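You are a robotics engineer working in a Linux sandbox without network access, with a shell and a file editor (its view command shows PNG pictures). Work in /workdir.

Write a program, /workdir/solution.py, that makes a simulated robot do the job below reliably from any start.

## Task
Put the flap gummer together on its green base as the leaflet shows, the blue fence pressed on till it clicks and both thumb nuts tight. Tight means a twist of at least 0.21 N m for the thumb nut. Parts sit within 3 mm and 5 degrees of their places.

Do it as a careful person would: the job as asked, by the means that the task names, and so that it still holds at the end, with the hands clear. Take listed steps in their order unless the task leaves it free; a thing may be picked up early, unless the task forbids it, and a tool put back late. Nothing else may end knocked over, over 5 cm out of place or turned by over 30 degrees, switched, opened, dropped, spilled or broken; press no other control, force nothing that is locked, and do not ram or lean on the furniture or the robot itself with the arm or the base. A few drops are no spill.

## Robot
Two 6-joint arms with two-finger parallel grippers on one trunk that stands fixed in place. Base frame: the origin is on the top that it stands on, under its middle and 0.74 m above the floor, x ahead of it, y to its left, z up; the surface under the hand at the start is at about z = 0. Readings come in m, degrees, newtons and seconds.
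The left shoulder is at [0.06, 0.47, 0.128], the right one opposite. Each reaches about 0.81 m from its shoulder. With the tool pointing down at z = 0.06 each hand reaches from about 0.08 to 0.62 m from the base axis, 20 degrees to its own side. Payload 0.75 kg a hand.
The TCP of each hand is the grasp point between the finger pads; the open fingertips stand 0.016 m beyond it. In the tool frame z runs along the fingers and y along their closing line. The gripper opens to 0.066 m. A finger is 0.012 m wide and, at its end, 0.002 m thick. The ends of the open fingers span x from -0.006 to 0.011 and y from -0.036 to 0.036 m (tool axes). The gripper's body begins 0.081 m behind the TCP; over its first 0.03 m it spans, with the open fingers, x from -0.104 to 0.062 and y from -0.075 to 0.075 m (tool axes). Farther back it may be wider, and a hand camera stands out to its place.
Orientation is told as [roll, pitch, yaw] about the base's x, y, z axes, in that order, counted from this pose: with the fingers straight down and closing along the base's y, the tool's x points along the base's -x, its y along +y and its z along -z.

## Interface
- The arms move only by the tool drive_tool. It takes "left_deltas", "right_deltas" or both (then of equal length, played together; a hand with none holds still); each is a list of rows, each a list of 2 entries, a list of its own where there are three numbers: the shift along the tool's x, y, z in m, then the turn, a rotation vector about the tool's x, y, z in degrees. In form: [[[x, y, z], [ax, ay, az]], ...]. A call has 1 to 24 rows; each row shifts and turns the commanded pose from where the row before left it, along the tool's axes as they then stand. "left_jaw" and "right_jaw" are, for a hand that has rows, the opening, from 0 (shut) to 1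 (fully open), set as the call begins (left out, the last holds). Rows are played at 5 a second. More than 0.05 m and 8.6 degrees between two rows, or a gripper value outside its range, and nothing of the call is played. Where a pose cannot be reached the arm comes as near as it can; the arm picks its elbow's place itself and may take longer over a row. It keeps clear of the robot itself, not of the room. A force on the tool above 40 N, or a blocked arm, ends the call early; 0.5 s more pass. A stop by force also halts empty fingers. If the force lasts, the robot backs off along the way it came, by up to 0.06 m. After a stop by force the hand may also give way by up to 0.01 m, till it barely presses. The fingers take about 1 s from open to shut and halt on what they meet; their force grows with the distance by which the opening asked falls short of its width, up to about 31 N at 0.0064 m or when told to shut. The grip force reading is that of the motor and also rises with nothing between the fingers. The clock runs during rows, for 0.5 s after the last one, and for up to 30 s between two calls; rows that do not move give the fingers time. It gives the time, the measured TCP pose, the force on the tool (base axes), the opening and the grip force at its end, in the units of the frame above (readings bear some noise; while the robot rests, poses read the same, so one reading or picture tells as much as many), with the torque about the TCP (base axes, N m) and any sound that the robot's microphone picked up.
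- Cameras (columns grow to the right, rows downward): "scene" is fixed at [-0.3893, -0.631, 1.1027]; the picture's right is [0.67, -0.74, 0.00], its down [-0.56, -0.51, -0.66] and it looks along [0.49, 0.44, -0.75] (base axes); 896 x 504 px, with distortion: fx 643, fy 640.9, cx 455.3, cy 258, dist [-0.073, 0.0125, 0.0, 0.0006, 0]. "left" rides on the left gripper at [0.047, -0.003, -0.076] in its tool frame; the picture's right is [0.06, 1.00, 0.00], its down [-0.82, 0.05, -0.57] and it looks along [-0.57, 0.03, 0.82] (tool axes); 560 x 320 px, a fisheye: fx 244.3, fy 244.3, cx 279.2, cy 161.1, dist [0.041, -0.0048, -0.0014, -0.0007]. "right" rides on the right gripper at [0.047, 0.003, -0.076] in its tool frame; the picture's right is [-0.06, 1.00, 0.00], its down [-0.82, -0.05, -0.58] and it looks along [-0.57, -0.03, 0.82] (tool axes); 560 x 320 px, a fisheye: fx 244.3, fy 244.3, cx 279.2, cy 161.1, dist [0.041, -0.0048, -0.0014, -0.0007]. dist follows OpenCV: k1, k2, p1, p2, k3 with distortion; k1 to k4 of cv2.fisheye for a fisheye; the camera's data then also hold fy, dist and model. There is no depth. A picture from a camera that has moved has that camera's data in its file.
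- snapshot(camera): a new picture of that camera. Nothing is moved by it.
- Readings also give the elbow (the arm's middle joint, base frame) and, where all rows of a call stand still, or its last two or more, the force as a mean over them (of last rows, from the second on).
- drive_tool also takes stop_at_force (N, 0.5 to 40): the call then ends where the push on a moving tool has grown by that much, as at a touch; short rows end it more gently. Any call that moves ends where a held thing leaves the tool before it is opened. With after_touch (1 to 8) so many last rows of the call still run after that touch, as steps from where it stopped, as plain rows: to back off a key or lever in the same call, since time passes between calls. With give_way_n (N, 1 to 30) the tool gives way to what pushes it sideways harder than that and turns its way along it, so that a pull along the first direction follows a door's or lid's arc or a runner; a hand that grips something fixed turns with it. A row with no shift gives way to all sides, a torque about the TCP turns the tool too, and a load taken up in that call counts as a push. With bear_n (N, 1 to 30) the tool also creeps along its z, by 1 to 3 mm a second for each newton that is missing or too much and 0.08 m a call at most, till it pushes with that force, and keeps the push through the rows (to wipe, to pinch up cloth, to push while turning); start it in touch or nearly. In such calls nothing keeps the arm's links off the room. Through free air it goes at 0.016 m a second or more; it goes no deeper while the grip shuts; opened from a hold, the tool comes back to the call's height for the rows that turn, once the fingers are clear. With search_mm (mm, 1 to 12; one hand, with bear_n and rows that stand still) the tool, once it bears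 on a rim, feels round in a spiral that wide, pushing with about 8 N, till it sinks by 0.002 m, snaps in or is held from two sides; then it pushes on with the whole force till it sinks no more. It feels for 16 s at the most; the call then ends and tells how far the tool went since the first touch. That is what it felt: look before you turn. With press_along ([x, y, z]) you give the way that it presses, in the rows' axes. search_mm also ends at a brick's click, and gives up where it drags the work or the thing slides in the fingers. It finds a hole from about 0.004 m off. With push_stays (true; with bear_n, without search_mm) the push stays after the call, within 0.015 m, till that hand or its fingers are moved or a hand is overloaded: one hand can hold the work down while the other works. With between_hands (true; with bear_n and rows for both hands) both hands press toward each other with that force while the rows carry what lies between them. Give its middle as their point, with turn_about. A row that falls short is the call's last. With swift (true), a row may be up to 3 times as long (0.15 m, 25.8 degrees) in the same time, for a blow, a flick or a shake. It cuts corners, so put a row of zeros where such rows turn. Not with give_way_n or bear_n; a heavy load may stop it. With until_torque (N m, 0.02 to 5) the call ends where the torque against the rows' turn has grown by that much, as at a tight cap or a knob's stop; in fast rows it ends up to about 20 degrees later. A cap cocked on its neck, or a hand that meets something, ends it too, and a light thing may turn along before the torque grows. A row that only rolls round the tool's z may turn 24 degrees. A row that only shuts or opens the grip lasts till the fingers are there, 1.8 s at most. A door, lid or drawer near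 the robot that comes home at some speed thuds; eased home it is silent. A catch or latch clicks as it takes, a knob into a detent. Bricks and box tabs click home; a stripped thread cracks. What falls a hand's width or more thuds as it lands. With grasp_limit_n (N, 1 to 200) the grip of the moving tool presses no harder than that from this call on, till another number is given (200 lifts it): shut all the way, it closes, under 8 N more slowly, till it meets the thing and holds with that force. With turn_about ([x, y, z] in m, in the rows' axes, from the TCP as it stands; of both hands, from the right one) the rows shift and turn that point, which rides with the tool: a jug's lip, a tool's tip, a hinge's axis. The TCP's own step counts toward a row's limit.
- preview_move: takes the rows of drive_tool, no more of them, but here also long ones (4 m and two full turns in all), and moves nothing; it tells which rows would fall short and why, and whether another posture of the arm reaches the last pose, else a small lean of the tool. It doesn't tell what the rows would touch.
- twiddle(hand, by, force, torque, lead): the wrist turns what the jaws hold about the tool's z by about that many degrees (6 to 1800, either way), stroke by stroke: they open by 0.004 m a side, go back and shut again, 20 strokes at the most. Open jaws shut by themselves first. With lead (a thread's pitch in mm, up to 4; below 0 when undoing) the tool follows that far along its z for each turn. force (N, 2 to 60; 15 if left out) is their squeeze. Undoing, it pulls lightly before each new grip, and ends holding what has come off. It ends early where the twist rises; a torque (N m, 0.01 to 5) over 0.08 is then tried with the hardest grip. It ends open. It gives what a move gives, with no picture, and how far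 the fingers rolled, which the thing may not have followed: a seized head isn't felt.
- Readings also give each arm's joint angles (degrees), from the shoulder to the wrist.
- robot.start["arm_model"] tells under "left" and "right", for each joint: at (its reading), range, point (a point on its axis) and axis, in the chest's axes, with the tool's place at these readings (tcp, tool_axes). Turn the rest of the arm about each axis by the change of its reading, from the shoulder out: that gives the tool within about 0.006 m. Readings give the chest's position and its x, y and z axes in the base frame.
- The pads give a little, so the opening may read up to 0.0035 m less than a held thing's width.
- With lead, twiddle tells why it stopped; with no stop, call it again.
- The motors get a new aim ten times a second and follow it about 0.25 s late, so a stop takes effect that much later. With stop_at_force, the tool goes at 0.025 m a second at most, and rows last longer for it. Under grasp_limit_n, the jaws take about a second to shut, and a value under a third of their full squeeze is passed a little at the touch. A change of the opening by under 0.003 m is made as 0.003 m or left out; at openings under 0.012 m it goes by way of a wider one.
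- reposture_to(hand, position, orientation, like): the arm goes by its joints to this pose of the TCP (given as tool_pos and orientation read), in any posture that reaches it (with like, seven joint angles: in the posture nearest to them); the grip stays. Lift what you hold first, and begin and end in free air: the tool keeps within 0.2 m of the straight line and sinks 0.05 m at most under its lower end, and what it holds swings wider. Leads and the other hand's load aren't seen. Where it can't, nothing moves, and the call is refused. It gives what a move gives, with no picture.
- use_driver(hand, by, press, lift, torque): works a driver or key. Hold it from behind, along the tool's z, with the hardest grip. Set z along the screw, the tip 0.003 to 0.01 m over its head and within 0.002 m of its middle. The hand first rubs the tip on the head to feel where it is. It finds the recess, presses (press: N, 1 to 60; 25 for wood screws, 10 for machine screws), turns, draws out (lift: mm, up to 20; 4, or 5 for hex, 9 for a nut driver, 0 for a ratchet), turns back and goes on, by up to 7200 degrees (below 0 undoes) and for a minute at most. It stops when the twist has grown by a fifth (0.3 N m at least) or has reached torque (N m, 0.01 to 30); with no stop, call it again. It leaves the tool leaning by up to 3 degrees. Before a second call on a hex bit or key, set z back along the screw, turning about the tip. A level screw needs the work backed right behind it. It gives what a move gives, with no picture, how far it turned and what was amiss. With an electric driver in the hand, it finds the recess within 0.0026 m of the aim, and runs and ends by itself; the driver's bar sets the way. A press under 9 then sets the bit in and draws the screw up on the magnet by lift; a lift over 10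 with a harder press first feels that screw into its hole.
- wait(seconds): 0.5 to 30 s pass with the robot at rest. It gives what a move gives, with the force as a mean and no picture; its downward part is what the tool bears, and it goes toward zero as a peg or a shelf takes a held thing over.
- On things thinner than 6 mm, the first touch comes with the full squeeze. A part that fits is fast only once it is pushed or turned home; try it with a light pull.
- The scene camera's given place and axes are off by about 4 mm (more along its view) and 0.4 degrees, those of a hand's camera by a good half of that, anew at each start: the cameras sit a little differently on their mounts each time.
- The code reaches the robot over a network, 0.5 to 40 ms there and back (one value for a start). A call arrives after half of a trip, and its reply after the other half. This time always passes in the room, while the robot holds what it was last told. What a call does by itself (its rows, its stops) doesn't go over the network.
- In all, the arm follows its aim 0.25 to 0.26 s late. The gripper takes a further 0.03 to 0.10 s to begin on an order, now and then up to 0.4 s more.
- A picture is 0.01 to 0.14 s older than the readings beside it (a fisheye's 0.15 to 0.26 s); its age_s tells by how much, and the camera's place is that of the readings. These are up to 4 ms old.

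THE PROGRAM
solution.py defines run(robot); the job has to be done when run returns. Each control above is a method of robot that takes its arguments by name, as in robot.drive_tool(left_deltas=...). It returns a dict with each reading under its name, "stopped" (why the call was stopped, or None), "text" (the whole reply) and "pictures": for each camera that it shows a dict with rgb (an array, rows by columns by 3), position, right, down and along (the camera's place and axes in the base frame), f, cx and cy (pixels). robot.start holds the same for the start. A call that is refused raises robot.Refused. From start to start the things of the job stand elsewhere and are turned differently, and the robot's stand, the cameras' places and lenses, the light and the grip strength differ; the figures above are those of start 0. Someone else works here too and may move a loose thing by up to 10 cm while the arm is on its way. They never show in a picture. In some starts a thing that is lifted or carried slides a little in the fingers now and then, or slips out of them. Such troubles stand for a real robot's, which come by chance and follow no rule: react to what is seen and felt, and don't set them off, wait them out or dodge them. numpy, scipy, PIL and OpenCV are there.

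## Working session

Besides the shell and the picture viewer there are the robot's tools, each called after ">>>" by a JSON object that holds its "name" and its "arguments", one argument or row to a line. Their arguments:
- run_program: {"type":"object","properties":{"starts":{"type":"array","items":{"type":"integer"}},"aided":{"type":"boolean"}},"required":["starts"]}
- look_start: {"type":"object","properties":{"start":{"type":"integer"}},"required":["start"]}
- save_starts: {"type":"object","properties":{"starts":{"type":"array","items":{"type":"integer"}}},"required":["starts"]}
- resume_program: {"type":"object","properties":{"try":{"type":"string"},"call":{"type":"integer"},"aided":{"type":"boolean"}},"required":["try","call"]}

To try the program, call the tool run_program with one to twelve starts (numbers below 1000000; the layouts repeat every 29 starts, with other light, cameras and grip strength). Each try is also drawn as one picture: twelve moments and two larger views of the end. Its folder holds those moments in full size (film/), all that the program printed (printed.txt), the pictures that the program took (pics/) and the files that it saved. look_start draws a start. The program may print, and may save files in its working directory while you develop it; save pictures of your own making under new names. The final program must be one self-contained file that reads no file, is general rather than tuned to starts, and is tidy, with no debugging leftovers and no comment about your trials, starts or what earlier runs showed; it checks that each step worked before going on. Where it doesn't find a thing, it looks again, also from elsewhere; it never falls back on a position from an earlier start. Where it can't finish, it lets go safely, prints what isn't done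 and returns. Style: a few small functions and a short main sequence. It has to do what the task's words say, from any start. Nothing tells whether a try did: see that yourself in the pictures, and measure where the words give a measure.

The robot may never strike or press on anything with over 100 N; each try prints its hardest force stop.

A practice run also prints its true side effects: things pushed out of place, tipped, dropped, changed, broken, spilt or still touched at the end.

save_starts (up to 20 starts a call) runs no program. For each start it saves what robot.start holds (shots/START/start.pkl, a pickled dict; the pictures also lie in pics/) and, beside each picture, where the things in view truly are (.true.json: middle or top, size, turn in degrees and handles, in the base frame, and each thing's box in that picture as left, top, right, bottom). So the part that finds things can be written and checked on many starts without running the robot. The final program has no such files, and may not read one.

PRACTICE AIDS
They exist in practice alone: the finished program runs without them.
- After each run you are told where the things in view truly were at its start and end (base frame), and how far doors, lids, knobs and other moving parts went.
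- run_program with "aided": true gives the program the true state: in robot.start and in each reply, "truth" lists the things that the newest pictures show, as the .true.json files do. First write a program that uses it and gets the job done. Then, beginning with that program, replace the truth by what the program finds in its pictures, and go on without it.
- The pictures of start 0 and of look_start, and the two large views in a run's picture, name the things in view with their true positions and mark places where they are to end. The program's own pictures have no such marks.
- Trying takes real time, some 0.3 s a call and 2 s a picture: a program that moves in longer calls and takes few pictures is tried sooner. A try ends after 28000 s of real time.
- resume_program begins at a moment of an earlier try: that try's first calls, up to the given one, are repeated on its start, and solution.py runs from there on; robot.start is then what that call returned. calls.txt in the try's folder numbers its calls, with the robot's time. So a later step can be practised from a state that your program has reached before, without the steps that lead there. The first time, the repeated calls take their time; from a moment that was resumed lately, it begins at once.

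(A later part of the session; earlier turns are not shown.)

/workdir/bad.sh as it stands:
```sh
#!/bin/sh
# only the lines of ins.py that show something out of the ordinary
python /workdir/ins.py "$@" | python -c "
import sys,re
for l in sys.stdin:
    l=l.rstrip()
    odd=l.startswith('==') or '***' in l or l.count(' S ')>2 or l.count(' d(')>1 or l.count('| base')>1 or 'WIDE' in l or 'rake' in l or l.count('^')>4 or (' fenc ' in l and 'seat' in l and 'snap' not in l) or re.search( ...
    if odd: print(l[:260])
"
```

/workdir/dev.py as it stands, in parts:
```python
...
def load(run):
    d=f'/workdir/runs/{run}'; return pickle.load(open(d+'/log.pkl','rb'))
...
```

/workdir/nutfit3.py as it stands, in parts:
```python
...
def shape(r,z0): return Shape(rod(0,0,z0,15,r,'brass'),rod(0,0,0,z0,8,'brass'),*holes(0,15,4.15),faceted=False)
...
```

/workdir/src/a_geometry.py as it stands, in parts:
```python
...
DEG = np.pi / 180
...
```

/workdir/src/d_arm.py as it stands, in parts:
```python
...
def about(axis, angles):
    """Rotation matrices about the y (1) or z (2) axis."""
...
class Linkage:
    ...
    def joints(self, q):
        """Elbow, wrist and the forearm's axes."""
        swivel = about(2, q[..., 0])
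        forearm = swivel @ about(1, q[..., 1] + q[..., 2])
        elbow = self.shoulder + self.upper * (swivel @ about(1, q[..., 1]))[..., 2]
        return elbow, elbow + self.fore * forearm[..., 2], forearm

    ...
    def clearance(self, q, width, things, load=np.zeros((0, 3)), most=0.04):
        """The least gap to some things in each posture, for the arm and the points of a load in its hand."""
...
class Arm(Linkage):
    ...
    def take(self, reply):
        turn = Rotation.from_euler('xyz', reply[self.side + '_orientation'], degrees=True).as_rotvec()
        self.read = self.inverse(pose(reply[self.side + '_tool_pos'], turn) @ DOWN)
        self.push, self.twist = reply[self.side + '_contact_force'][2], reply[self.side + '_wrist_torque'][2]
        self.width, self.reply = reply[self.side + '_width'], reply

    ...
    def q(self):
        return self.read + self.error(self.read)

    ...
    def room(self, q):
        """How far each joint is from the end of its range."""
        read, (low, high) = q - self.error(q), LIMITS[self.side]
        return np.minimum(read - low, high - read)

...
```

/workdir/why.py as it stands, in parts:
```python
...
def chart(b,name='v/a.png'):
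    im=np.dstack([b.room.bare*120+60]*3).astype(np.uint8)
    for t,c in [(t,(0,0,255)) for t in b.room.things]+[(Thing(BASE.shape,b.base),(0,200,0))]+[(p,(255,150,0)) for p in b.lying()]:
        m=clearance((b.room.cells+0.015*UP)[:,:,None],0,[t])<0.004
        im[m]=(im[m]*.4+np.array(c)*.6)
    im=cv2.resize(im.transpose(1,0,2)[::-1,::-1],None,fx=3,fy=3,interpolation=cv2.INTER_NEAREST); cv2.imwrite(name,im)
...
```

>>> {"name": "run_program", "arguments": {
  "starts": [40,44,45,46,47,52],
  "aided": true
}}

```text
start 40: the program ran to its end; ended at 672 s after 482 calls; force stops 0; side effects: none; picture: runs/034_start40/film.png
truly, at the start (base frame, m): paste pan middle [0.475, -0.008, 0.011], turned 110.0 degrees; bearing block middle [0.266, -0.127, 0.018], turned 53.0 degrees; bearing block middle [0.121, 0.012, 0.018], turned 69.0 degrees; bearing block middle [0.2, -0.217, 0.018], turned -25.0 degrees; bearing block middle [0.391, -0.159, 0.018], turned -10.0 degrees; gumming roller middle [0.076, 0.273, 0.021], turned -9.0 degrees; rubber roller middle [0.635, 0.36, 0.018], turned 116.0 degrees; feed board middle [0.25, 0.488, 0.01], turned -178.0 degrees; delivery board middle [0.518, 0.352, 0.005], turned -85.0 degrees; bearing cap middle [0.467, 0.115, 0.008], turned -44.0 degrees; bearing cap middle [0.436, -0.217, 0.008], turned 84.0 degrees; tie bar middle [0.383, 0.296, 0.005], turned 109.0 degrees; paper fence middle [0.364, -0.078, 0.008], turned -95.0 degrees; thumb nut middle [0.277, -0.221, 0.008], turned -161.0 degrees; thumb nut middle [0.057, -0.141, 0.008], turned 73.0 degrees; roller rest middle [0.225, 0.279, 0.018], turned -114.0 degrees
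truly, at the end (base frame, m): paste pan middle [0.312, 0.05, 0.023], turned 90.0 degrees; bearing block middle [0.266, -0.127, 0.018], turned 53.0 degrees; bearing block middle [0.313, 0.122, 0.03], turned 90.0 degrees; bearing block middle [0.165, 0.011, 0.018], turned -106.0 degrees; bearing block middle [0.313, -0.022, 0.03], turned -90.0 degrees; gumming roller middle [0.313, 0.04, 0.044], turned -90.0 degrees; rubber roller middle [0.635, 0.36, 0.018], turned 116.0 degrees; feed board middle [0.252, 0.05, 0.062], turned -90.0 degrees; delivery board middle [0.372, 0.05, 0.057], turned -90.0 degrees; bearing cap middle [0.467, 0.115, 0.008], turned -44.0 degrees; bearing cap middle [0.436, -0.217, 0.008], turned 84.0 degrees; tie bar middle [0.383, 0.296, 0.005], turned 109.0 degrees; paper fence middle [0.252, 0.108, 0.07], turned -90.0 degrees; thumb nut middle [0.277, -0.221, 0.008], turned -161.0 degrees; thumb nut middle [0.057, -0.141, 0.008], turned 73.0 degrees; letter f block middle [0.383, -0.44, 0.012], turned -92.0 degrees
0.0 | 0.0 0.0 164.8] to [313.9 127.3 48.5 | 0.0 0.0 0.4]
 454    follow 0.88 0.66 166 [-0.2 3.6 -0.2 | -0.1 -0.1 -0.6]
 456    follow 0.74 0.33 180 [-0.0 -0.0 1.1 | -0.0 -0.0 -0.0]
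 458    follow 0.64 0.20 189 [0.7 0.2 0.4 | 0.2 -0.3 0.1]
 458    follow 0.64 0.20 189 [0.7 0.3 0.4 | 0.2 -0.3 0.1]
the bearing block is not where it was
 470 MOVE bearing block left score -0.2 seat grip [20.0 0.0 41.1 | 0.0 6.0 0.0] from [169.2 12.8 0.0 | 0.0 0.0 164.1] to [313.9 127.3 48.5 | 0.0 0.0 0.4]
 473    follow 0.86 0.64 165 [1.8 -1.1 0.1 | 0.0 -0.1 0.1]
 475    follow 0.75 0.33 184 [0.3 -0.2 0.4 | 0.1 0.1 0.0]
 477    follow 0.63 0.18 186 [0.5 0.2 0.4 | 0.1 -0.1 -0.0]
 477    follow 0.63 0.18 186 [0.5 0.3 0.4 | 0.1 -0.1 -0.0]
the bearing block is not where it was
giving up on the bearing block; not done: fill bearing block, fill bearing block, fill rubber roller, fill bearing cap, fill bearing cap, fill tie bar, fill thumb nut, fill thumb nut, tighten thumb nut, tighten thumb nut
                                                                                                                                                                                                                                                                                                                                                                                                                                                                                                                                                                                                                                                                                                                                                                                                                                                                                                                                                                                                                                                                                                                                                                                                                                                                                                                                                                                                                                                                                                                                                            cpu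 81 calls 482

start 44: the program ran to its end; ended at 1398 s after 917 calls; force stops 0; side effects: none; picture: runs/034_start44/film.png
truly, at the start (base frame, m): paste pan middle [0.432, 0.346, 0.011], turned 6.0 degrees; bearing block middle [0.129, 0.091, 0.018], turned 14.0 degrees; bearing block middle [0.422, -0.149, 0.018], turned -54.0 degrees; bearing block middle [0.423, -0.025, 0.018], turned -58.0 degrees; bearing block middle [0.188, 0.128, 0.018], turned 177.0 degrees; gumming roller middle [0.588, 0.404, 0.019], turned -74.0 degrees; rubber roller middle [0.443, 0.193, 0.018], turned -150.0 degrees; feed board middle [0.466, 0.476, 0.01], turned -114.0 degrees; delivery board middle [0.45, 0.617, 0.005], turned 14.0 degrees; bearing cap middle [0.346, -0.092, 0.008], turned 117.0 degrees; bearing cap middle [0.108, -0.132, 0.008], turned -155.0 degrees; tie bar middle [0.467, 0.154, 0.005], turned 54.0 degrees; paper fence middle [0.494, -0.037, 0.008], turned 120.0 degrees; thumb nut middle [0.499, -0.136, 0.008], turned -118.0 degrees; thumb nut middle [0.369, -0.216, 0.008], turned 120.0 degrees; roller rest middle [0.282, 0.385, 0.018], turned -90.0 degrees
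truly, at the end (base frame, m): paste pan middle [0.312, 0.099, 0.023], turned 90.0 degrees; bearing block middle [0.312, 0.028, 0.068], turned 90.0 degrees; bearing block middle [0.312, 0.172, 0.067], turned -90.0 degrees; bearing block middle [0.312, 0.028, 0.03], turned -90.0 degrees; bearing block middle [0.312, 0.172, 0.03], turned 90.0 degrees; gumming roller middle [0.312, 0.09, 0.044], turned -90.0 degrees; rubber roller middle [0.313, 0.1, 0.081], turned 90.0 degrees; feed board middle [0.252, 0.1, 0.062], turned -90.0 degrees; delivery board middle [0.372, 0.1, 0.057], turned 90.0 degrees; bearing cap middle [0.312, 0.172, 0.093], turned 90.0 degrees; bearing cap middle [0.312, 0.028, 0.095], turned 90.0 degrees; tie bar middle [0.331, 0.1, 0.107], turned 90.0 degrees; paper fence middle [0.252, 0.158, 0.07], turned 90.0 degrees; thumb nut middle [0.331, 0.028, 0.12], turned -166.0 degrees; thumb nut middle [0.331, 0.172, 0.118], turned -149.0 degrees; roller rest middle [0.282, 0.385, 0.018], turned -90.0 degrees
0.0] aim [-0.3 -1.5 1.7 | -0.1 -0.1 0.0]
 887 !! drive_tool F [-0.4, 3.4, -0.1] {'stopped': 'stopped in row 5 (left hand): the torque grew by the amount asked; the commanded pose is now the measured one', 'stopped in row 5 (left hand)': 'the torque grew by the amount asked; the commanded pose is now the measured one'}
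 888   stroke -95.0 -0.04 0.0296 True
 889    opened [-0.2 -0.3 -0.1 | 0.0 -0.1 0.4] 0.0
 893 MOVE tighten nut left score 0 turn
 898    base 0.79 547 [1.1 -0.6 -1.5 | -0.3 -0.1 -0.2]
 898    nut 0.85 [-0.2 -0.2 1.3 | 0.0 -0.0 0.0] aim [-0.7 0.5 29.1 | 0.2 0.3 0.0]
 900    base 0.68 466 [0.5 0.1 -1.5 | -0.2 -0.0 -0.1]
 900    nut 0.81 [-0.3 -0.3 1.6 | 0.0 0.0 0.0] aim [0.3 1.1 17.8 | 0.1 -0.1 -0.0]
 902    base 0.66 443 [0.5 0.5 -1.8 | -0.1 0.0 -0.1]
 902    nut 0.74 [-0.2 -0.2 1.5 | 0.0 0.0 0.0] aim [-0.9 -0.4 2.4 | 0.1 -0.0 -0.0]
 910   twists [0.14 0.15 0.05 0.24 0.29 0.34] idle 0.06 w 0.0296 slip 24.1
 911    opened [0.0 -0.1 -0.3 | 0.1 0.0 1.1] 0.0
                                                                                                                                                                                                                                                                                                                                                                                                                                                                                                                                                                                                                                                                                                                                                                                                                                                                                                                                                                                                                                                                                                                                                                                                                                                                                                                                                                                                                                                                                                                                                            cpu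 140 calls 917

start 45: the program ran to its end; ended at 1372 s after 972 calls; force stops 0; side effects: none; picture: runs/034_start45/film.png
truly, at the start (base frame, m): paste pan middle [0.336, 0.25, 0.011], turned -85.0 degrees; bearing block middle [0.061, -0.089, 0.018], turned 32.0 degrees; bearing block middle [0.173, -0.197, 0.018], turned -167.0 degrees; bearing block middle [0.112, -0.003, 0.018], turned 37.0 degrees; bearing block middle [0.063, -0.196, 0.018], turned -119.0 degrees; gumming roller middle [0.144, 0.299, 0.023], turned -38.0 degrees; rubber roller middle [0.224, 0.156, 0.018], turned 3.0 degrees; feed board middle [0.297, 0.51, 0.01], turned 173.0 degrees; delivery board middle [0.554, 0.382, 0.005], turned -111.0 degrees; bearing cap middle [0.399, -0.049, 0.008], turned -12.0 degrees; bearing cap middle [0.404, -0.325, 0.008], turned -176.0 degrees; tie bar middle [0.582, 0.245, 0.005], turned -4.0 degrees; paper fence middle [0.425, -0.145, 0.008], turned 49.0 degrees; thumb nut middle [0.274, -0.323, 0.008], turned 75.0 degrees; thumb nut middle [0.251, -0.263, 0.008], turned 33.0 degrees; roller rest middle [0.188, 0.284, 0.018], turned -97.0 degrees
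truly, at the end (base frame, m): paste pan middle [0.261, 0.0, 0.023], turned -90.0 degrees; bearing block middle [0.262, -0.072, 0.067], turned 90.0 degrees; bearing block middle [0.263, -0.072, 0.03], turned 90.0 degrees; bearing block middle [0.262, 0.072, 0.067], turned -90.0 degrees; bearing block middle [0.263, 0.072, 0.03], turned -90.0 degrees; gumming roller middle [0.262, -0.009, 0.044], turned -90.0 degrees; rubber roller middle [0.262, 0.001, 0.08], turned 90.0 degrees; feed board middle [0.202, 0.001, 0.062], turned -90.0 degrees; delivery board middle [0.323, 0.0, 0.057], turned -90.0 degrees; bearing cap middle [0.262, 0.072, 0.093], turned -90.0 degrees; bearing cap middle [0.262, -0.072, 0.093], turned 90.0 degrees; tie bar middle [0.281, 0.0, 0.106], turned -90.0 degrees; paper fence middle [0.202, 0.059, 0.07], turned -90.0 degrees; thumb nut middle [0.281, -0.072, 0.118], turned 142.0 degrees; thumb nut middle [0.281, 0.072, 0.118], turned 99.0 degrees; letter g block middle [0.327, -0.425, 0.012], turned -83.0 degrees
 3.6, 1.3] {'stopped': 'stopped in row 22 (right hand): the torque grew by the amount asked; the commanded pose is now the measured one', 'hardest press of base, trunk or arm so far': '49 N', 'stops so far': 7, 'stopped in row 22 (right hand)': 'the torque grew by the amount asked; the commanded pose is now the measured one'}
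 943   stroke 131.0 -0.02 0.0294 True
 944    opened [-0.2 0.5 0.2 | -0.2 -0.1 -0.0] 0.1
 949 MOVE tighten nut right score 0 turn
 954    base 0.84 652 [-0.0 0.3 0.2 | 0.4 -0.2 -0.2]
 954    nut 0.83 [0.5 0.5 0.3 | -0.0 0.0 -0.0] aim [-2.9 -1.6 30.7 | 0.1 -0.0 -0.0]
 956    base 0.79 534 [0.1 -0.1 0.5 | 0.5 -0.2 -0.1]
 956    nut 0.82 [0.0 0.6 -0.2 | -0.0 -0.0 0.0] aim [-0.4 -1.1 18.2 | -0.2 -0.0 0.0]
 958    base 0.79 491 [-0.5 -0.7 -0.6 | 0.3 -0.2 0.0]
 958    nut 0.75 [0.3 0.5 -0.2 | -0.0 0.0 0.0] aim [-0.3 -0.7 2.7 | 0.1 0.2 0.0]
 965   twists [0.2  0.19 0.28 0.35 0.35] idle 0.05 w 0.0296  21.6
 966    opened [0.0 -0.5 0.1 | 0.2 0.0 0.0] 0.1
                                                                                                                                                                                                                                                                                                                                                                                                                                                                                                                                                                                                                                                                                                                                                                                                                                                                                                                                                                                                                                                                                                                                                                                                                                                                                                                                                                                                                                                                                                                                                            cpu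 113 calls 972

start 46: the program ran to its end; ended at 1299 s after 873 calls; force stops 0; side effects: none; picture: runs/034_start46/film.png
truly, at the start (base frame, m): paste pan middle [0.112, 0.141, 0.011], turned 101.0 degrees; bearing block middle [0.365, 0.206, 0.018], turned 167.0 degrees; bearing block middle [0.241, -0.227, 0.018], turned -170.0 degrees; bearing block middle [0.129, -0.064, 0.018], turned 16.0 degrees; bearing block middle [0.336, -0.24, 0.018], turned 40.0 degrees; gumming roller middle [0.526, 0.209, 0.019], turned 75.0 degrees; rubber roller middle [0.338, 0.358, 0.03], turned -84.0 degrees; feed board middle [0.475, 0.441, 0.01], turned -74.0 degrees; delivery board middle [0.635, 0.309, 0.005], turned -173.0 degrees; bearing cap middle [0.481, 0.025, 0.008], turned 148.0 degrees; bearing cap middle [0.445, -0.101, 0.008], turned -12.0 degrees; tie bar middle [0.462, 0.19, 0.005], turned 98.0 degrees; paper fence middle [0.303, -0.122, 0.008], turned -27.0 degrees; thumb nut middle [0.383, -0.159, 0.008], turned 20.0 degrees; thumb nut middle [0.193, 0.049, 0.008], turned -118.0 degrees; roller rest middle [0.301, 0.355, 0.018], turned -84.0 degrees
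truly, at the end (base frame, m): paste pan middle [0.312, 0.049, 0.023], turned -90.0 degrees; bearing block middle [0.313, 0.122, 0.03], turned -90.0 degrees; bearing block middle [0.313, -0.022, 0.03], turned 90.0 degrees; bearing block middle [0.312, -0.022, 0.067], turned -90.0 degrees; bearing block middle [0.312, 0.122, 0.067], turned -90.0 degrees; gumming roller middle [0.313, 0.042, 0.044], turned -90.0 degrees; rubber roller middle [0.312, 0.049, 0.08], turned -90.0 degrees; feed board middle [0.252, 0.049, 0.062], turned -90.0 degrees; delivery board middle [0.371, 0.05, 0.057], turned 90.0 degrees; bearing cap middle [0.312, -0.022, 0.093], turned 90.0 degrees; bearing cap middle [0.312, 0.122, 0.093], turned 90.0 degrees; tie bar middle [0.331, 0.049, 0.106], turned 90.0 degrees; paper fence middle [0.252, 0.107, 0.07], turned -90.0 degrees; thumb nut middle [0.331, -0.022, 0.118], turned 31.0 degrees; thumb nut middle [0.331, 0.122, 0.118], turned -49.0 degrees; letter g block middle [0.377, -0.375, 0.012], turned -83.0 degrees
2.4 1.7 -0.4 | 0.1 -0.3 -0.0]
 840 !! drive_tool F [-2.5, -3.6, -0.4] {'stopped': 'stopped in row 3 (right hand): the torque grew by the amount asked; the commanded pose is now the measured one', 'stopped in row 3 (right hand)': 'the torque grew by the amount asked; the commanded pose is now the measured one'}
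 841   stroke -119.0 0.17 0.0293 True
 842    opened [0.0 0.1 0.2 | -0.1 0.0 0.3] 0.0
 846 MOVE tighten nut right score 0 turn
 851    base 0.80 655 [-0.2 1.9 0.2 | 0.2 -0.3 -0.1]
 851    nut 0.75 [0.4 0.1 0.2 | -0.0 0.0 -0.0] aim [-1.8 -2.6 29.3 | 0.0 0.1 0.0]
 853    base 0.84 617 [-0.4 0.7 0.1 | 0.2 -0.3 -0.0]
 853    nut 0.79 [0.6 0.2 0.4 | -0.0 0.0 -0.0] aim [-0.2 0.9 19.6 | -0.3 -0.4 0.0]
 855    base 0.82 548 [-1.2 0.5 0.2 | 0.2 -0.0 0.1]
 855    nut 0.81 [-0.0 -0.0 -0.4 | 0.0 0.0 -0.0] aim [-0.2 0.1 -0.4 | -0.1 -0.1 0.0]
 865   twists [0.26 0.19 0.16 0.13 0.01 0.17 0.29 0.34 0.33] idle 0.07 w 0.0295  24.1
 866    opened [2.6 0.6 -0.0 | 0.0 -0.0 1.0] 0.0
                                                                                                                                                                                                                                                                                                                                                                                                                                                                                                                                                                                                                                                                                                                                                                                                                                                                                                                                                                                                                                                                                                                                                                                                                                                                                                                                                                                                                                                                                                                                                            cpu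 112 calls 873

start 47: the program ran to its end; ended at 1375 s after 956 calls; force stops 0; side effects: none; picture: runs/034_start47/film.png
truly, at the start (base frame, m): paste pan middle [0.356, 0.27, 0.011], turned -79.0 degrees; bearing block middle [0.214, -0.301, 0.018], turned 114.0 degrees; bearing block middle [0.099, -0.165, 0.018], turned -150.0 degrees; bearing block middle [0.384, 0.001, 0.018], turned -136.0 degrees; bearing block middle [0.413, -0.143, 0.018], turned 0.0 degrees; gumming roller middle [0.307, 0.435, 0.019], turned -159.0 degrees; rubber roller middle [0.13, 0.098, 0.018], turned -21.0 degrees; feed board middle [0.556, 0.343, 0.01], turned -98.0 degrees; delivery board middle [0.447, 0.375, 0.005], turned -88.0 degrees; bearing cap middle [0.343, -0.174, 0.008], turned -143.0 degrees; bearing cap middle [0.337, -0.295, 0.008], turned -131.0 degrees; tie bar middle [0.446, 0.178, 0.005], turned -94.0 degrees; paper fence middle [0.17, -0.148, 0.008], turned 46.0 degrees; thumb nut middle [0.121, -0.005, 0.008], turned 122.0 degrees; thumb nut middle [-0.019, -0.187, 0.008], turned 138.0 degrees; roller rest middle [0.232, 0.285, 0.018], turned -90.0 degrees
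truly, at the end (base frame, m): paste pan middle [0.262, 0.0, 0.023], turned -90.0 degrees; bearing block middle [0.262, -0.072, 0.03], turned -90.0 degrees; bearing block middle [0.262, -0.072, 0.067], turned -90.0 degrees; bearing block middle [0.262, 0.072, 0.03], turned -90.0 degrees; bearing block middle [0.263, 0.072, 0.067], turned 90.0 degrees; gumming roller middle [0.263, -0.009, 0.044], turned -90.0 degrees; rubber roller middle [0.262, 0.0, 0.08], turned -90.0 degrees; feed board middle [0.202, 0.001, 0.062], turned -90.0 degrees; delivery board middle [0.322, 0.0, 0.057], turned -90.0 degrees; bearing cap middle [0.262, -0.072, 0.093], turned 90.0 degrees; bearing cap middle [0.262, 0.072, 0.093], turned -90.0 degrees; tie bar middle [0.281, 0.0, 0.106], turned -90.0 degrees; paper fence middle [0.202, 0.059, 0.07], turned 90.0 degrees; thumb nut middle [0.281, 0.072, 0.118], turned 51.0 degrees; thumb nut middle [0.281, -0.072, 0.118], turned 24.0 degrees; letter g block middle [0.327, -0.425, 0.012], turned -83.0 degrees
0.74 [0.7 0.2 1.0 | -0.0 0.0 -0.0] aim [-0.2 -2.4 1.4 | 0.0 0.0 0.0]
 929 !! drive_tool F [-0.7, -1.7, 0.0] {'stopped': 'stopped in row 18 (right hand): the torque grew by the amount asked; the commanded pose is now the measured one', 'stopped in row 18 (right hand)': 'the torque grew by the amount asked; the commanded pose is now the measured one'}
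 930   stroke 75.0 0.17 0.0292 True
 931    opened [0.8 0.2 -0.4 | 0.0 0.2 0.1] 0.1
 936 MOVE tighten nut right score 0 turn
 941    base 0.80 632 [-0.6 -0.0 0.0 | 0.2 0.2 -0.2]
 941    nut 0.84 [0.5 0.2 0.1 | -0.0 0.0 0.0] aim [-2.3 -1.5 32.0 | 0.0 0.2 0.0]
 943    base 0.82 590 [-0.6 0.1 -0.2 | 0.3 0.2 -0.2]
 943    nut 0.80 [0.6 0.3 0.5 | -0.0 0.0 0.0] aim [0.5 0.6 19.2 | 0.0 0.1 0.0]
 945    base 0.88 562 [-0.4 -0.1 -0.0 | 0.2 0.2 -0.2]
 945    nut 0.83 [0.7 0.1 0.3 | 0.0 0.0 0.0] aim [-0.5 -0.2 1.0 | 0.1 0.1 0.0]
 949   twists [0.23 0.38 0.39] idle 0.04 w 0.0292  33.8
 950    opened [-0.7 1.2 0.1 | -0.2 -0.1 1.1] 0.0
                                                                                                                                                                                                                                                                                                                                                                                                                                                                                                                                                                                                                                                                                                                                                                                                                                                                                                                                                                                                                                                                                                                                                                                                                                                                                                                                                                                                                                                                                                                                                            cpu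 127 calls 956

start 52: the program ran to its end; ended at 1281 s after 877 calls; force stops 0; side effects: none; picture: runs/034_start52/film.png
truly, at the start (base frame, m): paste pan middle [0.325, 0.194, 0.011], turned 102.0 degrees; bearing block middle [0.1, -0.037, 0.018], turned -93.0 degrees; bearing block middle [0.428, -0.008, 0.018], turned 117.0 degrees; bearing block middle [0.402, -0.295, 0.018], turned 109.0 degrees; bearing block middle [0.285, -0.208, 0.018], turned 169.0 degrees; gumming roller middle [0.04, 0.163, 0.023], turned -174.0 degrees; rubber roller middle [0.51, 0.504, 0.018], turned -173.0 degrees; feed board middle [0.34, 0.503, 0.01], turned -78.0 degrees; delivery board middle [0.554, 0.357, 0.005], turned -120.0 degrees; bearing cap middle [0.38, -0.186, 0.008], turned 154.0 degrees; bearing cap middle [0.426, -0.108, 0.008], turned 134.0 degrees; tie bar middle [0.45, 0.163, 0.005], turned -92.0 degrees; paper fence middle [0.141, -0.353, 0.008], turned 123.0 degrees; thumb nut middle [0.069, -0.249, 0.008], turned -44.0 degrees; thumb nut middle [0.314, -0.28, 0.008], turned -78.0 degrees; roller rest middle [0.129, 0.199, 0.018], turned -91.0 degrees
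truly, at the end (base frame, m): paste pan middle [0.262, -0.001, 0.023], turned 90.0 degrees; bearing block middle [0.262, 0.072, 0.03], turned -90.0 degrees; bearing block middle [0.262, 0.072, 0.067], turned 90.0 degrees; bearing block middle [0.262, -0.072, 0.03], turned -90.0 degrees; bearing block middle [0.262, -0.072, 0.067], turned 90.0 degrees; gumming roller middle [0.263, -0.009, 0.044], turned -90.0 degrees; rubber roller middle [0.262, -0.001, 0.08], turned 90.0 degrees; feed board middle [0.202, 0.001, 0.062], turned -90.0 degrees; delivery board middle [0.323, 0.0, 0.057], turned -90.0 degrees; bearing cap middle [0.263, 0.072, 0.093], turned -90.0 degrees; bearing cap middle [0.262, -0.072, 0.093], turned -90.0 degrees; tie bar middle [0.281, 0.001, 0.106], turned -90.0 degrees; paper fence middle [0.203, 0.059, 0.07], turned 90.0 degrees; thumb nut middle [0.281, -0.072, 0.118], turned -160.0 degrees; thumb nut middle [0.281, 0.072, 0.118], turned -128.0 degrees; letter g block middle [0.327, -0.425, 0.012], turned -83.0 degrees
4 | 0.3 0.3 0.0]
 841 !! drive_tool F [0.8, 3.1, 1.0] {'stopped': 'stopped in row 20 (right hand): the torque grew by the amount asked; the commanded pose is now the measured one', 'stopped in row 20 (right hand)': 'the torque grew by the amount asked; the commanded pose is now the measured one'}
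 842   stroke 95.0 -0.06 0.0296 True
 843    opened [0.5 -0.2 0.1 | -0.0 0.1 0.1] 0.1
 848 MOVE tighten nut right score 0 turn
 853    base 0.75 583 [1.0 -0.0 0.3 | 0.2 -0.6 -0.2]
 853    nut 0.76 [0.4 0.6 -0.1 | -0.0 0.0 -0.0] aim [0.9 -0.4 27.2 | 0.6 0.6 0.0]
 855    base 0.80 575 [1.0 0.2 0.2 | 0.4 -0.7 -0.2]
 855    nut 0.84 [0.4 0.7 -0.4 | -0.0 0.0 -0.0] aim [0.4 0.2 18.2 | -0.0 0.1 -0.0]
 857    base 0.79 527 [0.6 0.2 -0.1 | 0.4 -0.5 -0.2]
 857    nut 0.73 [-0.1 0.5 -1.0 | 0.0 0.0 -0.0] aim [0.2 -0.3 0.3 | -0.0 0.1 -0.0]
 870   twists [0.2  0.24 0.29 0.32 0.28 0.23 0.17 0.14 0.11 0.18 0.38 0.4 ] idle 0.07 w 0.0296  21.6
 871    opened [-0.4 0.8 0.9 | -0.2 -0.1 1.7] 0.1
                                                                                                                                                                                                                                                                                                                                                                                                                                                                                                                                                                                                                                                                                                                                                                                                                                                                                                                                                                                                                                                                                                                                                                                                                                                                                                                                                                                                                                                                                                                                                            cpu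 111 calls 877
```

```bash
cd /workdir; ./bad.sh 034
```

```text
== 034_start40
   *** the paste pan is not where it was
397 bloc l -0.2 seat
   *** the bearing block is not where it was
412 bloc l -0.2 seat
   *** the bearing block is not where it was
425 bloc l -0.2 seat
   *** the bearing block is not where it was
438 bloc l -0.2 seat
   *** the bearing block is not where it was
451 bloc l -0.2 seat
   *** the bearing block is not where it was
470 bloc l -0.2 seat
   *** the bearing block is not where it was
   *** giving up on the bearing block; not done: fill bearing block, fill bearing block, fill rubber roller, fill bea
   *** cpu 81 calls 482
== 034_start44
95 rubb l -3.9 relay WIDE v-1.6
893 tigh l 0 turn 1.3 1.6 1.5 [0.14 0.15 0.05 0.24 0.29 0.34] idle 0.06 w 0.0296 slip 24.1
   *** cpu 140 calls 917
== 034_start45
221 gumm l -3.3 seat
   *** the left arm stopped: stopped in row 6 (left hand): the arm was blocked (upper arm on something outside); the
   *** the left arm stopped: stopped in row 5 (left hand): the arm was blocked (upper arm on something outside); the
   *** the left arm stopped: stopped in row 5 (left hand): the arm was blocked (upper arm on something outside); the
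   *** the left arm stopped: stopped in row 5 (left hand): the arm was blocked (upper arm on something outside); the  v-1.0
345 fenc r -2.3 seat ^ ^ d(-0.3,-0.6) ^ ^ d(0.4,-0.6) ^ ^ d(-0.2,-0.4)
   *** the paper fence does not go onto its guides v-1.0
503 bloc r -12.8 relay v-0.9
649 bar l -11.1 relay v-0.3
860 tigh l 0 turn 1.8 0.7 -0.0 [ 0.28 0.22 0.2 0.14 0.06 -0.04 0.18 0.38 0.26] idle 0.07 w 0.0298 slip 21.9
   *** cpu 113 calls 972
== 034_start46
83 pan l -18.2 relay
   *** the paste pan is not where it was
95 pan l -27.9 relay v-2.7
281 deli l -11.3 relay v-1.8
   *** cpu 112 calls 873
== 034_start47
301 fenc r -1.6 seat ^ ^ d(0.2,-0.7) ^ ^ d(0.2,-1.0) ^ ^ d(-0.3,-0.1)
   *** the paper fence does not go onto its guides v-1.7
650 nut r -10.6 relay v-2.0
704 nut r -21.3 relay
   *** the thumb nut is not where it was
720 nut r -21.2 relay
   *** the thumb nut is not where it was
730 nut r -20.8 relay v-0.9
   *** cpu 127 calls 956
== 034_start52
   *** cpu 111 calls 877
```

```bash
cd /workdir && sed -n '/ 221 MOVE/,/MOVE feed/p' runs/034_start45/printed.txt | cut -c1-330 | head -40; python - <<'E'
import pickle,numpy as np
st,log=pickle.load(open('/workdir/runs/034_start45/log.pkl','rb'))
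for n,(name,kw,r) in enumerate(log,1):
    if 221<=n<=250 and isinstance(r,dict) and 'left_tool_pos' in r: print(n,name,r['left_tool_pos'],r['left_orientation'],r['left_joint angles'],r['left_contact_force'],(r.get('stopped') or '')[:60])
E
```

```text
 221 MOVE gumming roller left score -3.3 seat grip [8.0 0.0 12.5 | 0.0 0.0 0.0] from [140.9 301.9 18.1 | 0.2 0.5 -38.0] to [264.6 2.8 43.5 | 0.0 0.0 -89.7]
 226    follow 0.81 0.86 181 [-2.4 -0.3 -1.1 | 0.9 -4.0 2.3]
 228    follow 0.67 0.80 188 [-1.6 2.5 2.1 | -0.9 -0.5 -0.4]
 230    follow 0.60 0.74 202 [0.4 -0.4 1.1 | 0.4 0.4 0.0]
 230       trim [ 0.    0.    0.   -1.02 -0.54  1.21] [ 1.6 -2.7  0.8 -0.1]
 231       trim [ 0.    0.    0.   -0.17 -0.21  0.36] [ 0.7 -0.5  0.1 -0.1]
 233    grasp miss [0.6 0.8 0.6 | -0.2 0.2 0.4]
 234    width 35.5 [0.1 0.0 -0.1 | 0.0 -0.2 0.0]
 235 !! drive_tool F [0.5, -0.2, -3.0] {'stopped': 'stopped in row 6 (left hand): the arm was blocked (upper arm on something outside); the commanded pose is now the measured one', 'the left upper arm leant on something, up to 46 N': '', 'hardest press of base, trunk or arm so far': '46 N', 'stops so far': 1, 'stopped in row 6 (
the left arm stopped: stopped in row 6 (left hand): the arm was blocked (upper arm on something outside); the commanded pose is now the measured one
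 237 !! drive_tool F [5.6, -4.0, -4.6] {'stopped': 'stopped in row 5 (left hand): the arm was blocked (upper arm on something outside); the commanded pose is now the measured one', 'the left upper arm leant on something, up to 48 N': '', 'hardest press of base, trunk or arm so far': '48 N', 'stops so far': 2, 'stopped in row 5 (
 239 !! drive_tool F [5.8, -4.5, -6.1] {'stopped': 'stopped in row 5 (left hand): the arm was blocked (upper arm on something outside); the commanded pose is now the measured one', 'the left upper arm leant on something, up to 49 N': '', 'hardest press of base, trunk or arm so far': '49 N', 'stops so far': 3, 'stopped in row 5 (
the left arm stopped: stopped in row 5 (left hand): the arm was blocked (upper arm on something outside); the commanded pose is now the measured one
 241 !! drive_tool F [6.0, -4.9, -4.0] {'stopped': 'stopped in row 6 (left hand): the arm was blocked (upper arm on something outside); the commanded pose is now the measured one', 'the left upper arm leant on something, up to 49 N': '', 'hardest press of base, trunk or arm so far': '49 N', 'stops so far': 4, 'stopped in row 6 (
 243 !! drive_tool F [1.0, -0.7, -3.5] {'stopped': 'stopped in row 5 (left hand): the arm was blocked (upper arm on something outside); the commanded pose is now the measured one', 'the left upper arm leant on something, up to 49 N': '', 'hardest press of base, trunk or arm so far': '49 N', 'stops so far': 5, 'stopped in row 5 (
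the left arm stopped: stopped in row 5 (left hand): the arm was blocked (upper arm on something outside); the commanded pose is now the measured one
 245 !! drive_tool F [0.8, -1.4, -2.4] {'stopped': 'stopped in row 6 (left hand): the arm was blocked (upper arm on something outside); the commanded pose is now the measured one', 'the left upper arm leant on something, up to 45 N': '', 'hardest press of base, trunk or arm so far': '49 N', 'stops so far': 6, 'stopped in row 6 (
 247 !! drive_tool F [0.5, 0.7, -3.1] {'stopped': 'stopped in row 5 (left hand): the arm was blocked (upper arm on something outside); the commanded pose is now the measured one', 'the left upper arm leant on something, up to 46 N': '', 'hardest press of base, trunk or arm so far': '49 N', 'stops so far': 7, 'stopped in row 5 (l
the left arm stopped: stopped in row 5 (left hand): the arm was blocked (upper arm on something outside); the commanded pose is now the measured one
 252    held 0.88 247 [-0.2 0.1 -0.9 | -0.0 0.4 0.4]
 254    lowered -1 [-1.0 -1.1 -1.0 | -0.2 0.2 -0.2] F [0.6, -0.2, 6.7] {'hardest press of base, trunk or arm so far': '49 N', 'stops so far': 7}
 256    opened [-0.1 -0.4 -0.1 | 0.1 0.0 -0.1] 0.0
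 259 MOVE gumming roller left score -0.1 seat grip [8.0 0.0 12.5 | 0.0 0.0 0.0] from [442.4 268.3 18.6 | 0.1 0.1 -87.4] to [264.6 2.8 43.5 | 0.0 0.0 -89.7]
 262    follow 0.90 0.96 217 [-0.2 0.5 -3.4 | 2.4 -4.2 0.1]
 264    follow 0.81 0.85 247 [2.0 0.1 1.1 | 0.1 1.5 -0.0]
 266    follow 0.83 0.78 272 [-0.3 -0.1 1.1 | 0.2 0.3 0.0]
 266       trim [ 0.    0.    0.   -0.28 -0.23 -0.29] [ 0.3 -1.1  0.   0.5]
 267       trim [ 0.    0.    0.    0.09 -0.02  0.33] [ 0.2  0.2 -0.  -0.4]
 269    grasp miss [0.7 -0.1 0.9 | -0.3 0.5 0.5]
 270    width 35.5 [-0.2 0.0 -1.1 | 0.0 0.1 0.0]
 272    held 0.87 244 [0.6 0.1 -2.0 | -0.0 0.4 0.5]
 275    held 0.82 218 [0.5 0.1 -3.1 | -0.0 1.2 0.5]
 275    base 0.86 270 [0.7 -0.9 -2.2 | 0.0 0.1 0.1]
 275   over entry [-1.3 -3.2 88.6 | 0.0 1.1 -0.4]
 277    held 0.77 142 [0.9 0.2 -2.8 | -0.0 0.9 0.5]
 277    base 0.77 342 [-0.2 1.4 0.1 | 0.3 0.2 0.1]
 277   over entry [-0.2 -0.7 9.8 | -0.1 0.1 -0.1]
 279    held 0.83 91 [0.9 0.0 -2.6 | 0.0 0.8 0.2]
 279    base 0.79 388 [0.2 0.3 -0.4 | 0.0 0.0 -0.1]
 279   over entry [-1.5 -0.7 2.0 | -0.2 0.2 0.2]
222 reposture_to [0.33, 0.4117, 0.2499] [-1.1, 1.9, -73.5] [13.0, -14.4, 0.0, 101.3, -1.2, 95.0, -60.5] [0.5, 0.2, 0.9] 
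223 drive_tool [0.33, 0.4117, 0.25] [-1.1, 1.9, -73.5] [13.0, -14.4, 0.0, 101.3, -1.2, 95.0, -60.5] [1.0, 0.1, 0.0] 
224 reposture_to [0.33, 0.4117, 0.25] [-1.0, 1.9, -73.5] [13.0, -14.4, 0.0, 101.3, -1.2, 95.0, -60.5] [-0.7, 0.8, -1.2] 
225 drive_tool [0.1509, 0.303, 0.0897] [-25.0, 0.4, -42.7] [35.4, -25.4, 0.0, 146.2, 27.3, 65.6, -20.1] [3.8, -1.2, -1.0] 
227 drive_tool [0.1466, 0.3051, 0.0502] [-25.3, -2.7, -40.7] [34.9, -22.6, 0.0, 153.7, 32.2, 53.7, -27.0] [1.9, -1.7, 0.5] 
229 drive_tool [0.1466, 0.3074, 0.034] [-25.3, -3.4, -40.9] [34.1, -19.9, 0.0, 155.9, 34.6, 49.4, -31.8] [-0.1, 0.1, 2.4] 
231 drive_tool [0.1473, 0.3052, 0.0344] [-25.7, -4.2, -40.9] [34.1, -19.8, 0.0, 156.1, 35.6, 48.8, -32.9] [-0.2, 0.7, -0.6] 
232 drive_tool [0.1467, 0.3054, 0.0327] [-25.8, -3.7, -40.8] [34.1, -19.2, 0.0, 156.0, 35.7, 48.7, -32.9] [-1.2, 0.8, 7.6] 
233 drive_tool [0.1466, 0.305, 0.0323] [-25.9, -3.6, -40.6] [34.1, -19.0, 0.0, 156.0, 35.9, 48.7, -32.9] [-1.5, 0.4, 9.4] 
234 drive_tool [0.1463, 0.3053, 0.0314] [-26.0, -3.2, -40.6] [34.1, -18.6, 0.0, 156.0, 36.0, 48.7, -32.9] [-2.3, 2.8, 9.2] 
235 drive_tool [0.147, 0.3109, 0.0818] [-24.9, 0.0, -40.5] [33.9, -27.0, 0.0, 149.2, 27.8, 63.9, -20.5] [0.5, -0.2, -3.0] stopped in row 6 (left hand): the arm was blocked (upper arm
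236 reposture_to [0.1469, 0.3111, 0.0817] [-24.9, 0.0, -40.6] [33.9, -27.0, 0.0, 149.2, 27.7, 63.9, -20.5] [-1.5, -0.1, -3.3] 
237 drive_tool [0.1472, 0.313, 0.1033] [-24.7, 4.7, -39.3] [33.9, -27.1, 0.0, 144.5, 25.5, 71.6, -14.6] [5.6, -4.0, -4.6] stopped in row 5 (left hand): the arm was blocked (upper arm
238 reposture_to [0.1453, 0.3154, 0.1002] [-24.5, 5.1, -39.5] [33.8, -27.0, 0.0, 145.1, 25.3, 71.4, -14.8] [-0.2, 1.1, -5.1] 
239 drive_tool [0.1455, 0.3161, 0.0984] [-24.2, 5.7, -37.5] [33.8, -27.1, 0.0, 145.5, 25.2, 70.9, -12.8] [5.8, -4.5, -6.1] stopped in row 5 (left hand): the arm was blocked (upper arm
240 reposture_to [0.1465, 0.3169, 0.098] [-23.8, 5.6, -37.7] [33.8, -27.1, 0.0, 145.5, 24.8, 70.8, -12.9] [1.4, -0.6, -4.0] 
241 drive_tool [0.1484, 0.3175, 0.1265] [-23.2, 10.0, -36.1] [33.8, -27.2, 0.0, 139.7, 23.2, 79.3, -7.1] [6.0, -4.9, -4.0] stopped in row 6 (left hand): the arm was blocked (upper arm
242 reposture_to [0.1469, 0.3201, 0.1244] [-22.9, 10.5, -36.4] [33.8, -27.1, 0.0, 140.0, 22.8, 79.5, -7.2] [-2.7, 2.2, -5.3] 
243 drive_tool [0.1473, 0.3208, 0.1232] [-22.6, 10.6, -35.4] [33.7, -27.2, 0.0, 140.2, 22.7, 79.2, -6.3] [1.0, -0.7, -3.5] stopped in row 5 (left hand): the arm was blocked (upper arm
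244 reposture_to [0.1481, 0.3211, 0.1228] [-22.4, 10.4, -35.9] [33.7, -27.2, 0.0, 140.2, 22.4, 79.0, -6.8] [1.4, -1.6, -3.2] 
245 drive_tool [0.1519, 0.3217, 0.1613] [-21.6, 13.7, -35.2] [33.8, -27.2, 0.0, 132.7, 21.3, 88.9, -2.0] [0.8, -1.4, -2.4] stopped in row 6 (left hand): the arm was blocked (upper arm
246 reposture_to [0.152, 0.3222, 0.1608] [-21.4, 13.7, -35.3] [33.8, -27.2, 0.0, 132.8, 21.0, 88.8, -2.1] [0.4, -1.4, -3.1] 
247 drive_tool [0.1531, 0.3236, 0.16] [-20.8, 13.7, -35.1] [33.8, -27.2, 0.0, 132.8, 20.5, 88.7, -2.0] [0.5, 0.7, -3.1] stopped in row 5 (left hand): the arm was blocked (upper arm
248 reposture_to [0.1536, 0.324, 0.1597] [-20.6, 13.7, -35.2] [33.8, -27.2, 0.0, 132.8, 20.3, 88.7, -2.0] [0.9, -0.1, -3.8] 
249 drive_tool [0.1569, 0.3235, 0.2134] [-20.2, 15.6, -35.2] [33.8, -27.3, 0.0, 122.6, 20.2, 100.1, 2.2] [9.4, -5.2, -7.8] 
250 reposture_to [0.1574, 0.324, 0.2134] [-20.0, 15.7, -35.0] [33.8, -27.2, 0.1, 122.6, 20.0, 100.1, 2.4] [0.6, -0.9, -1.9] 
```

View /workdir/runs/034_start45/film.png

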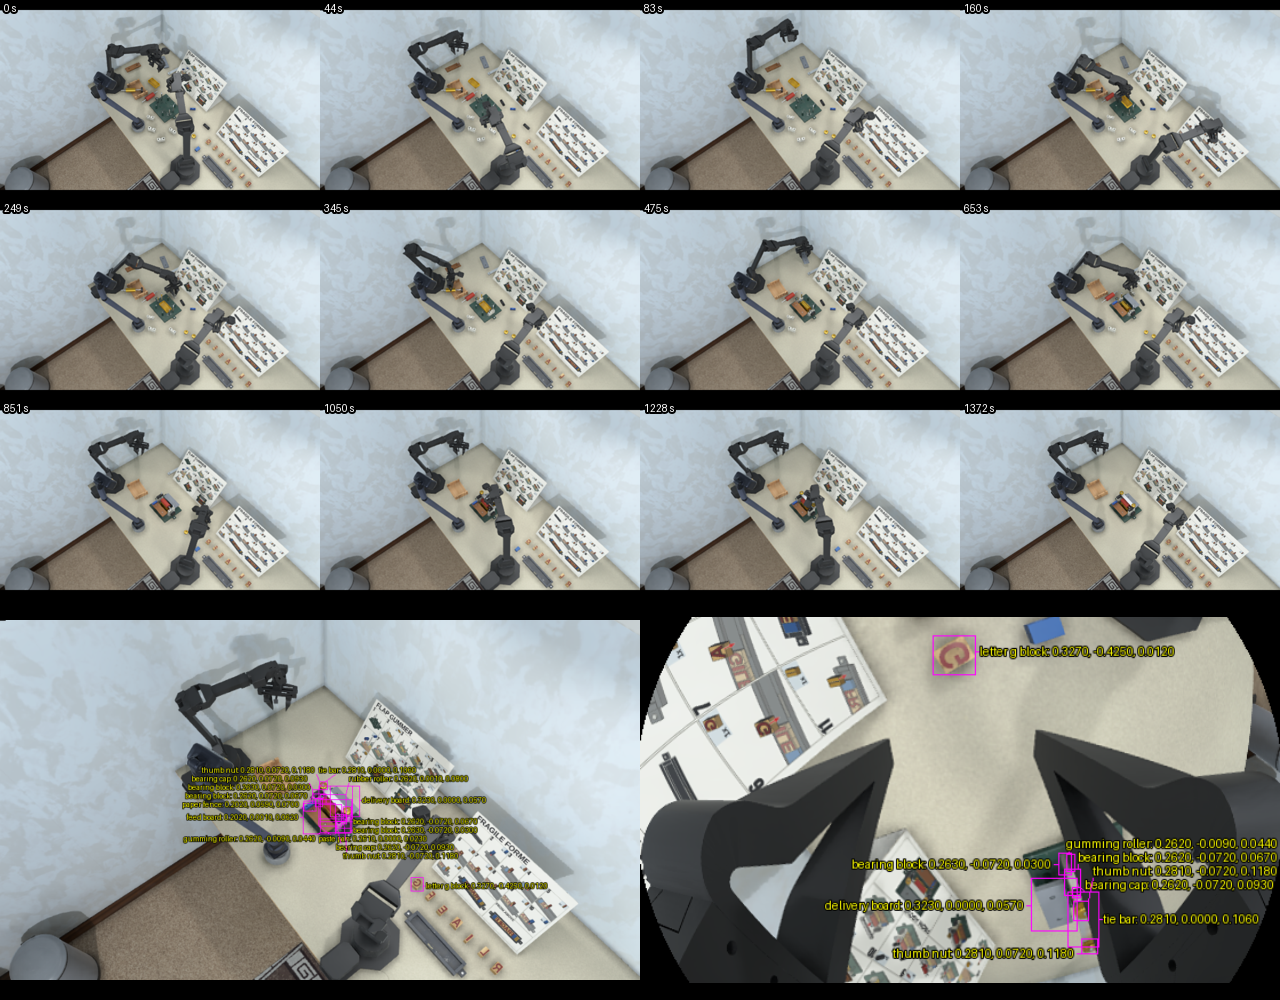

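```bash
cd /workdir && cat > t8.py <<'E'
from why import *
b,start=load('034_start45',3)
st,log=pickle.load(open('/workdir/runs/034_start45/log.pkl','rb'))
arm=b.arms[0]; print('corner',b.room.corner,'span',b.room.span,arm.offsets/DEG, arm.upper, arm.shoulder)
for n in (225,235,237,245,249):
    arm.take(log[n-1][2]); q=arm.q
    corner = arm.shoulder + (about(2, q[0]) @ about(1, q[1] - 0.2))[..., 2] * 0.3
    print(n,(q/DEG).round(1),'corner',corner.round(3),'elbow',arm.joints(q)[0].round(3),log[n-1][2]['left_elbow'],[round(float(arm.clearance(q[None],.035,[t],most=.2)[0]),3) for t in b.room.things])
print(log[234][2]['text'][:900])
chart(b)
import glob
for r in sorted(glob.glob('/workdir/runs/0[23]*/check.pkl')):
    c=pickle.load(open(r,'rb'))
    if c and 0 in c: print(r.split('/')[-2],c[0]['corner'],c[0]['base'][:2,3].round(3),end=' | ')
E
python t8.py; python - <<'E'
import cv2,glob
f=sorted(glob.glob('/workdir/runs/034_start45/film/*'))[5]; im=cv2.imread(f)
a=cv2.imread('/workdir/v/a.png'); a=cv2.resize(a,None,fx=.6,fy=.6)
im=cv2.resize(im[20:260,120:420],None,fx=1.65,fy=1.65,interpolation=cv2.INTER_CUBIC)
import numpy as np
cv2.imwrite('/workdir/v/a.png',np.hstack([a,im[:a.shape[0]]]))
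E
```

```text
corner [0.705 0.595] span 0.5751 [ 0.58580565 -0.98255714  1.12853415 -1.27188461 -1.37095414 -3.1245632   0.8555825 ] 0.3058617334679185 [0.06   0.4701 0.1279]
225 [-34.8 -15.7 136.1 -28.6  64.2  17. ] corner [-0.052  0.548  0.395] elbow [-0.008  0.517  0.422] [-0.0008, 0.5131, 0.4251] [0.2, 0.2, 0.2, 0.054, 0.2, 0.002, 0.2, 0.2]
235 [-33.3 -17.4 139.  -29.   62.5  17.2] corner [-0.061  0.55   0.391] elbow [-0.017  0.52   0.42 ] [-0.009, 0.516, 0.4218] [0.2, 0.2, 0.2, 0.042, 0.2, 0.0, 0.2, 0.2]
237 [-33.3 -17.5 134.4 -26.8  70.2  11.3] corner [-0.061  0.55   0.391] elbow [-0.017  0.521  0.42 ] [-0.0101, 0.5171, 0.422] [0.2, 0.2, 0.2, 0.052, 0.2, 0.0, 0.2, 0.2]
245 [-33.1 -17.6 122.6 -22.5  87.5  -1.1] corner [-0.062  0.55   0.39 ] elbow [-0.017  0.521  0.419] [-0.0101, 0.517, 0.422] [0.2, 0.2, 0.2, 0.075, 0.2, 0.0, 0.2, 0.2]
249 [-33.3 -17.6 112.5 -21.4  98.7  -5.4] corner [-0.062  0.55   0.39 ] elbow [-0.017  0.521  0.419] [-0.0101, 0.517, 0.422] [0.2, 0.2, 0.2, 0.11, 0.2, -0.0, 0.2, 0.2]
t: 352.8
left_tool_pos: [0.147, 0.3109, 0.0818]
left_orientation: [-24.9, 0.0, -40.5]
left_contact_force: [0.5, -0.2, -3.0]
left_wrist_torque: [-0.03, -0.03, 0.03]
left_width: 0.0355
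left_grasp_force: 21.9
left_joint angles: [33.9, -27.0, 0.0, 149.2, 27.8, 63.9, -20.5]
left_elbow: [-0.009, 0.516, 0.4218]
right_tool_pos: [0.3269, -0.4105, 0.2505]
right_orientation: [-0.6, 1.0, 70.4]
right_contact_force: [1.1, 0.9, 0.5]
right_wrist_torque: [-0.07, 0.06, 0.01]
right_width: 0.0275
right_grasp_force: 0.0
right_joint angles: [13.4, -16.1, 0.0, 102.8, -1.2, 93.4, -57.0]
right_elbow: [0.0352, -0.4759, 0.433]
left joints allow a turn about the tool's z of: [150.0, -190.0]
the left upper arm leant on something, up to 46 N
chest position: [-0.0, 0.0002, 0.1279]
chest axes: [[1.0, 0.0001, 0.0], [-0.0001, 1.0, 0.0], [0.0, 0.0, 1.0]]
hardest press of base, trunk or arm so far: 46 N
stops so far: 1
sto
020_start11 [0.75  0.655] [0.315 0.054] | 020_start13 [0.755 0.65 ] [0.32  0.052] | 020_start14 [0.755 0.6  ] [0.313 0.001] | 020_start2 [0.75  0.795] [0.315 0.2  ] | 020_start5 [0.705 0.645] [0.26 0.05] | 020_start7 [0.755 0.65 ] [0.314 0.05 ] | 020_start8 [0.745 0.645] [0.31 0.05] | 020_start9 [0.75 0.65] [0.314 0.053] | 023_start10 [0.7   0.745] [0.262 0.146] | 023_start15 [0.765 0.7  ] [0.311 0.1  ] | 023_start16 [0.7  0.59] [ 0.265 -0.   ] | 023_start17 [0.75 0.65] [0.315 0.05 ] | 023_start18 [0.69 0.59] [ 0.253 -0.003] | 023_start3 [0.75  0.645] [0.31  0.048] | 025_start20 [0.71  0.595] [ 0.27  -0.003] | 025_start21 [0.755 0.645] [0.318 0.049] | 025_start23 [0.705 0.595] [ 0.266 -0.002] | 025_start24 [0.755 0.645] [0.318 0.047] | 025_start25 [0.74  0.645] [0.307 0.051] | 025_start26 [0.69  0.595] [0.257 0.001] | 032_start31 [0.755 0.795] [0.315 0.199] | 032_start32 [0.745 0.64 ] [0.31  0.051] | 032_start34 [0.705 0.65 ] [0.264 0.049] | 032_start37 [0.755 0.645] [0.31 0.05] | 032_start39 [0.7   0.745] [0.261 0.149] | 032_start49 [0.71  0.595] [ 0.273 -0.004] | 034_start40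 [0.74  0.655] [0.314 0.055] | 034_start44 [0.755 0.705] [0.314 0.102] | 034_start45 [0.705 0.595] [0.266 0.001] | 034_start46 [0.75  0.655] [0.317 0.051] | 034_start47 [0.69  0.595] [ 0.253 -0.001] | 034_start52 [0.7 0.6] [ 0.266 -0.001] | 
```

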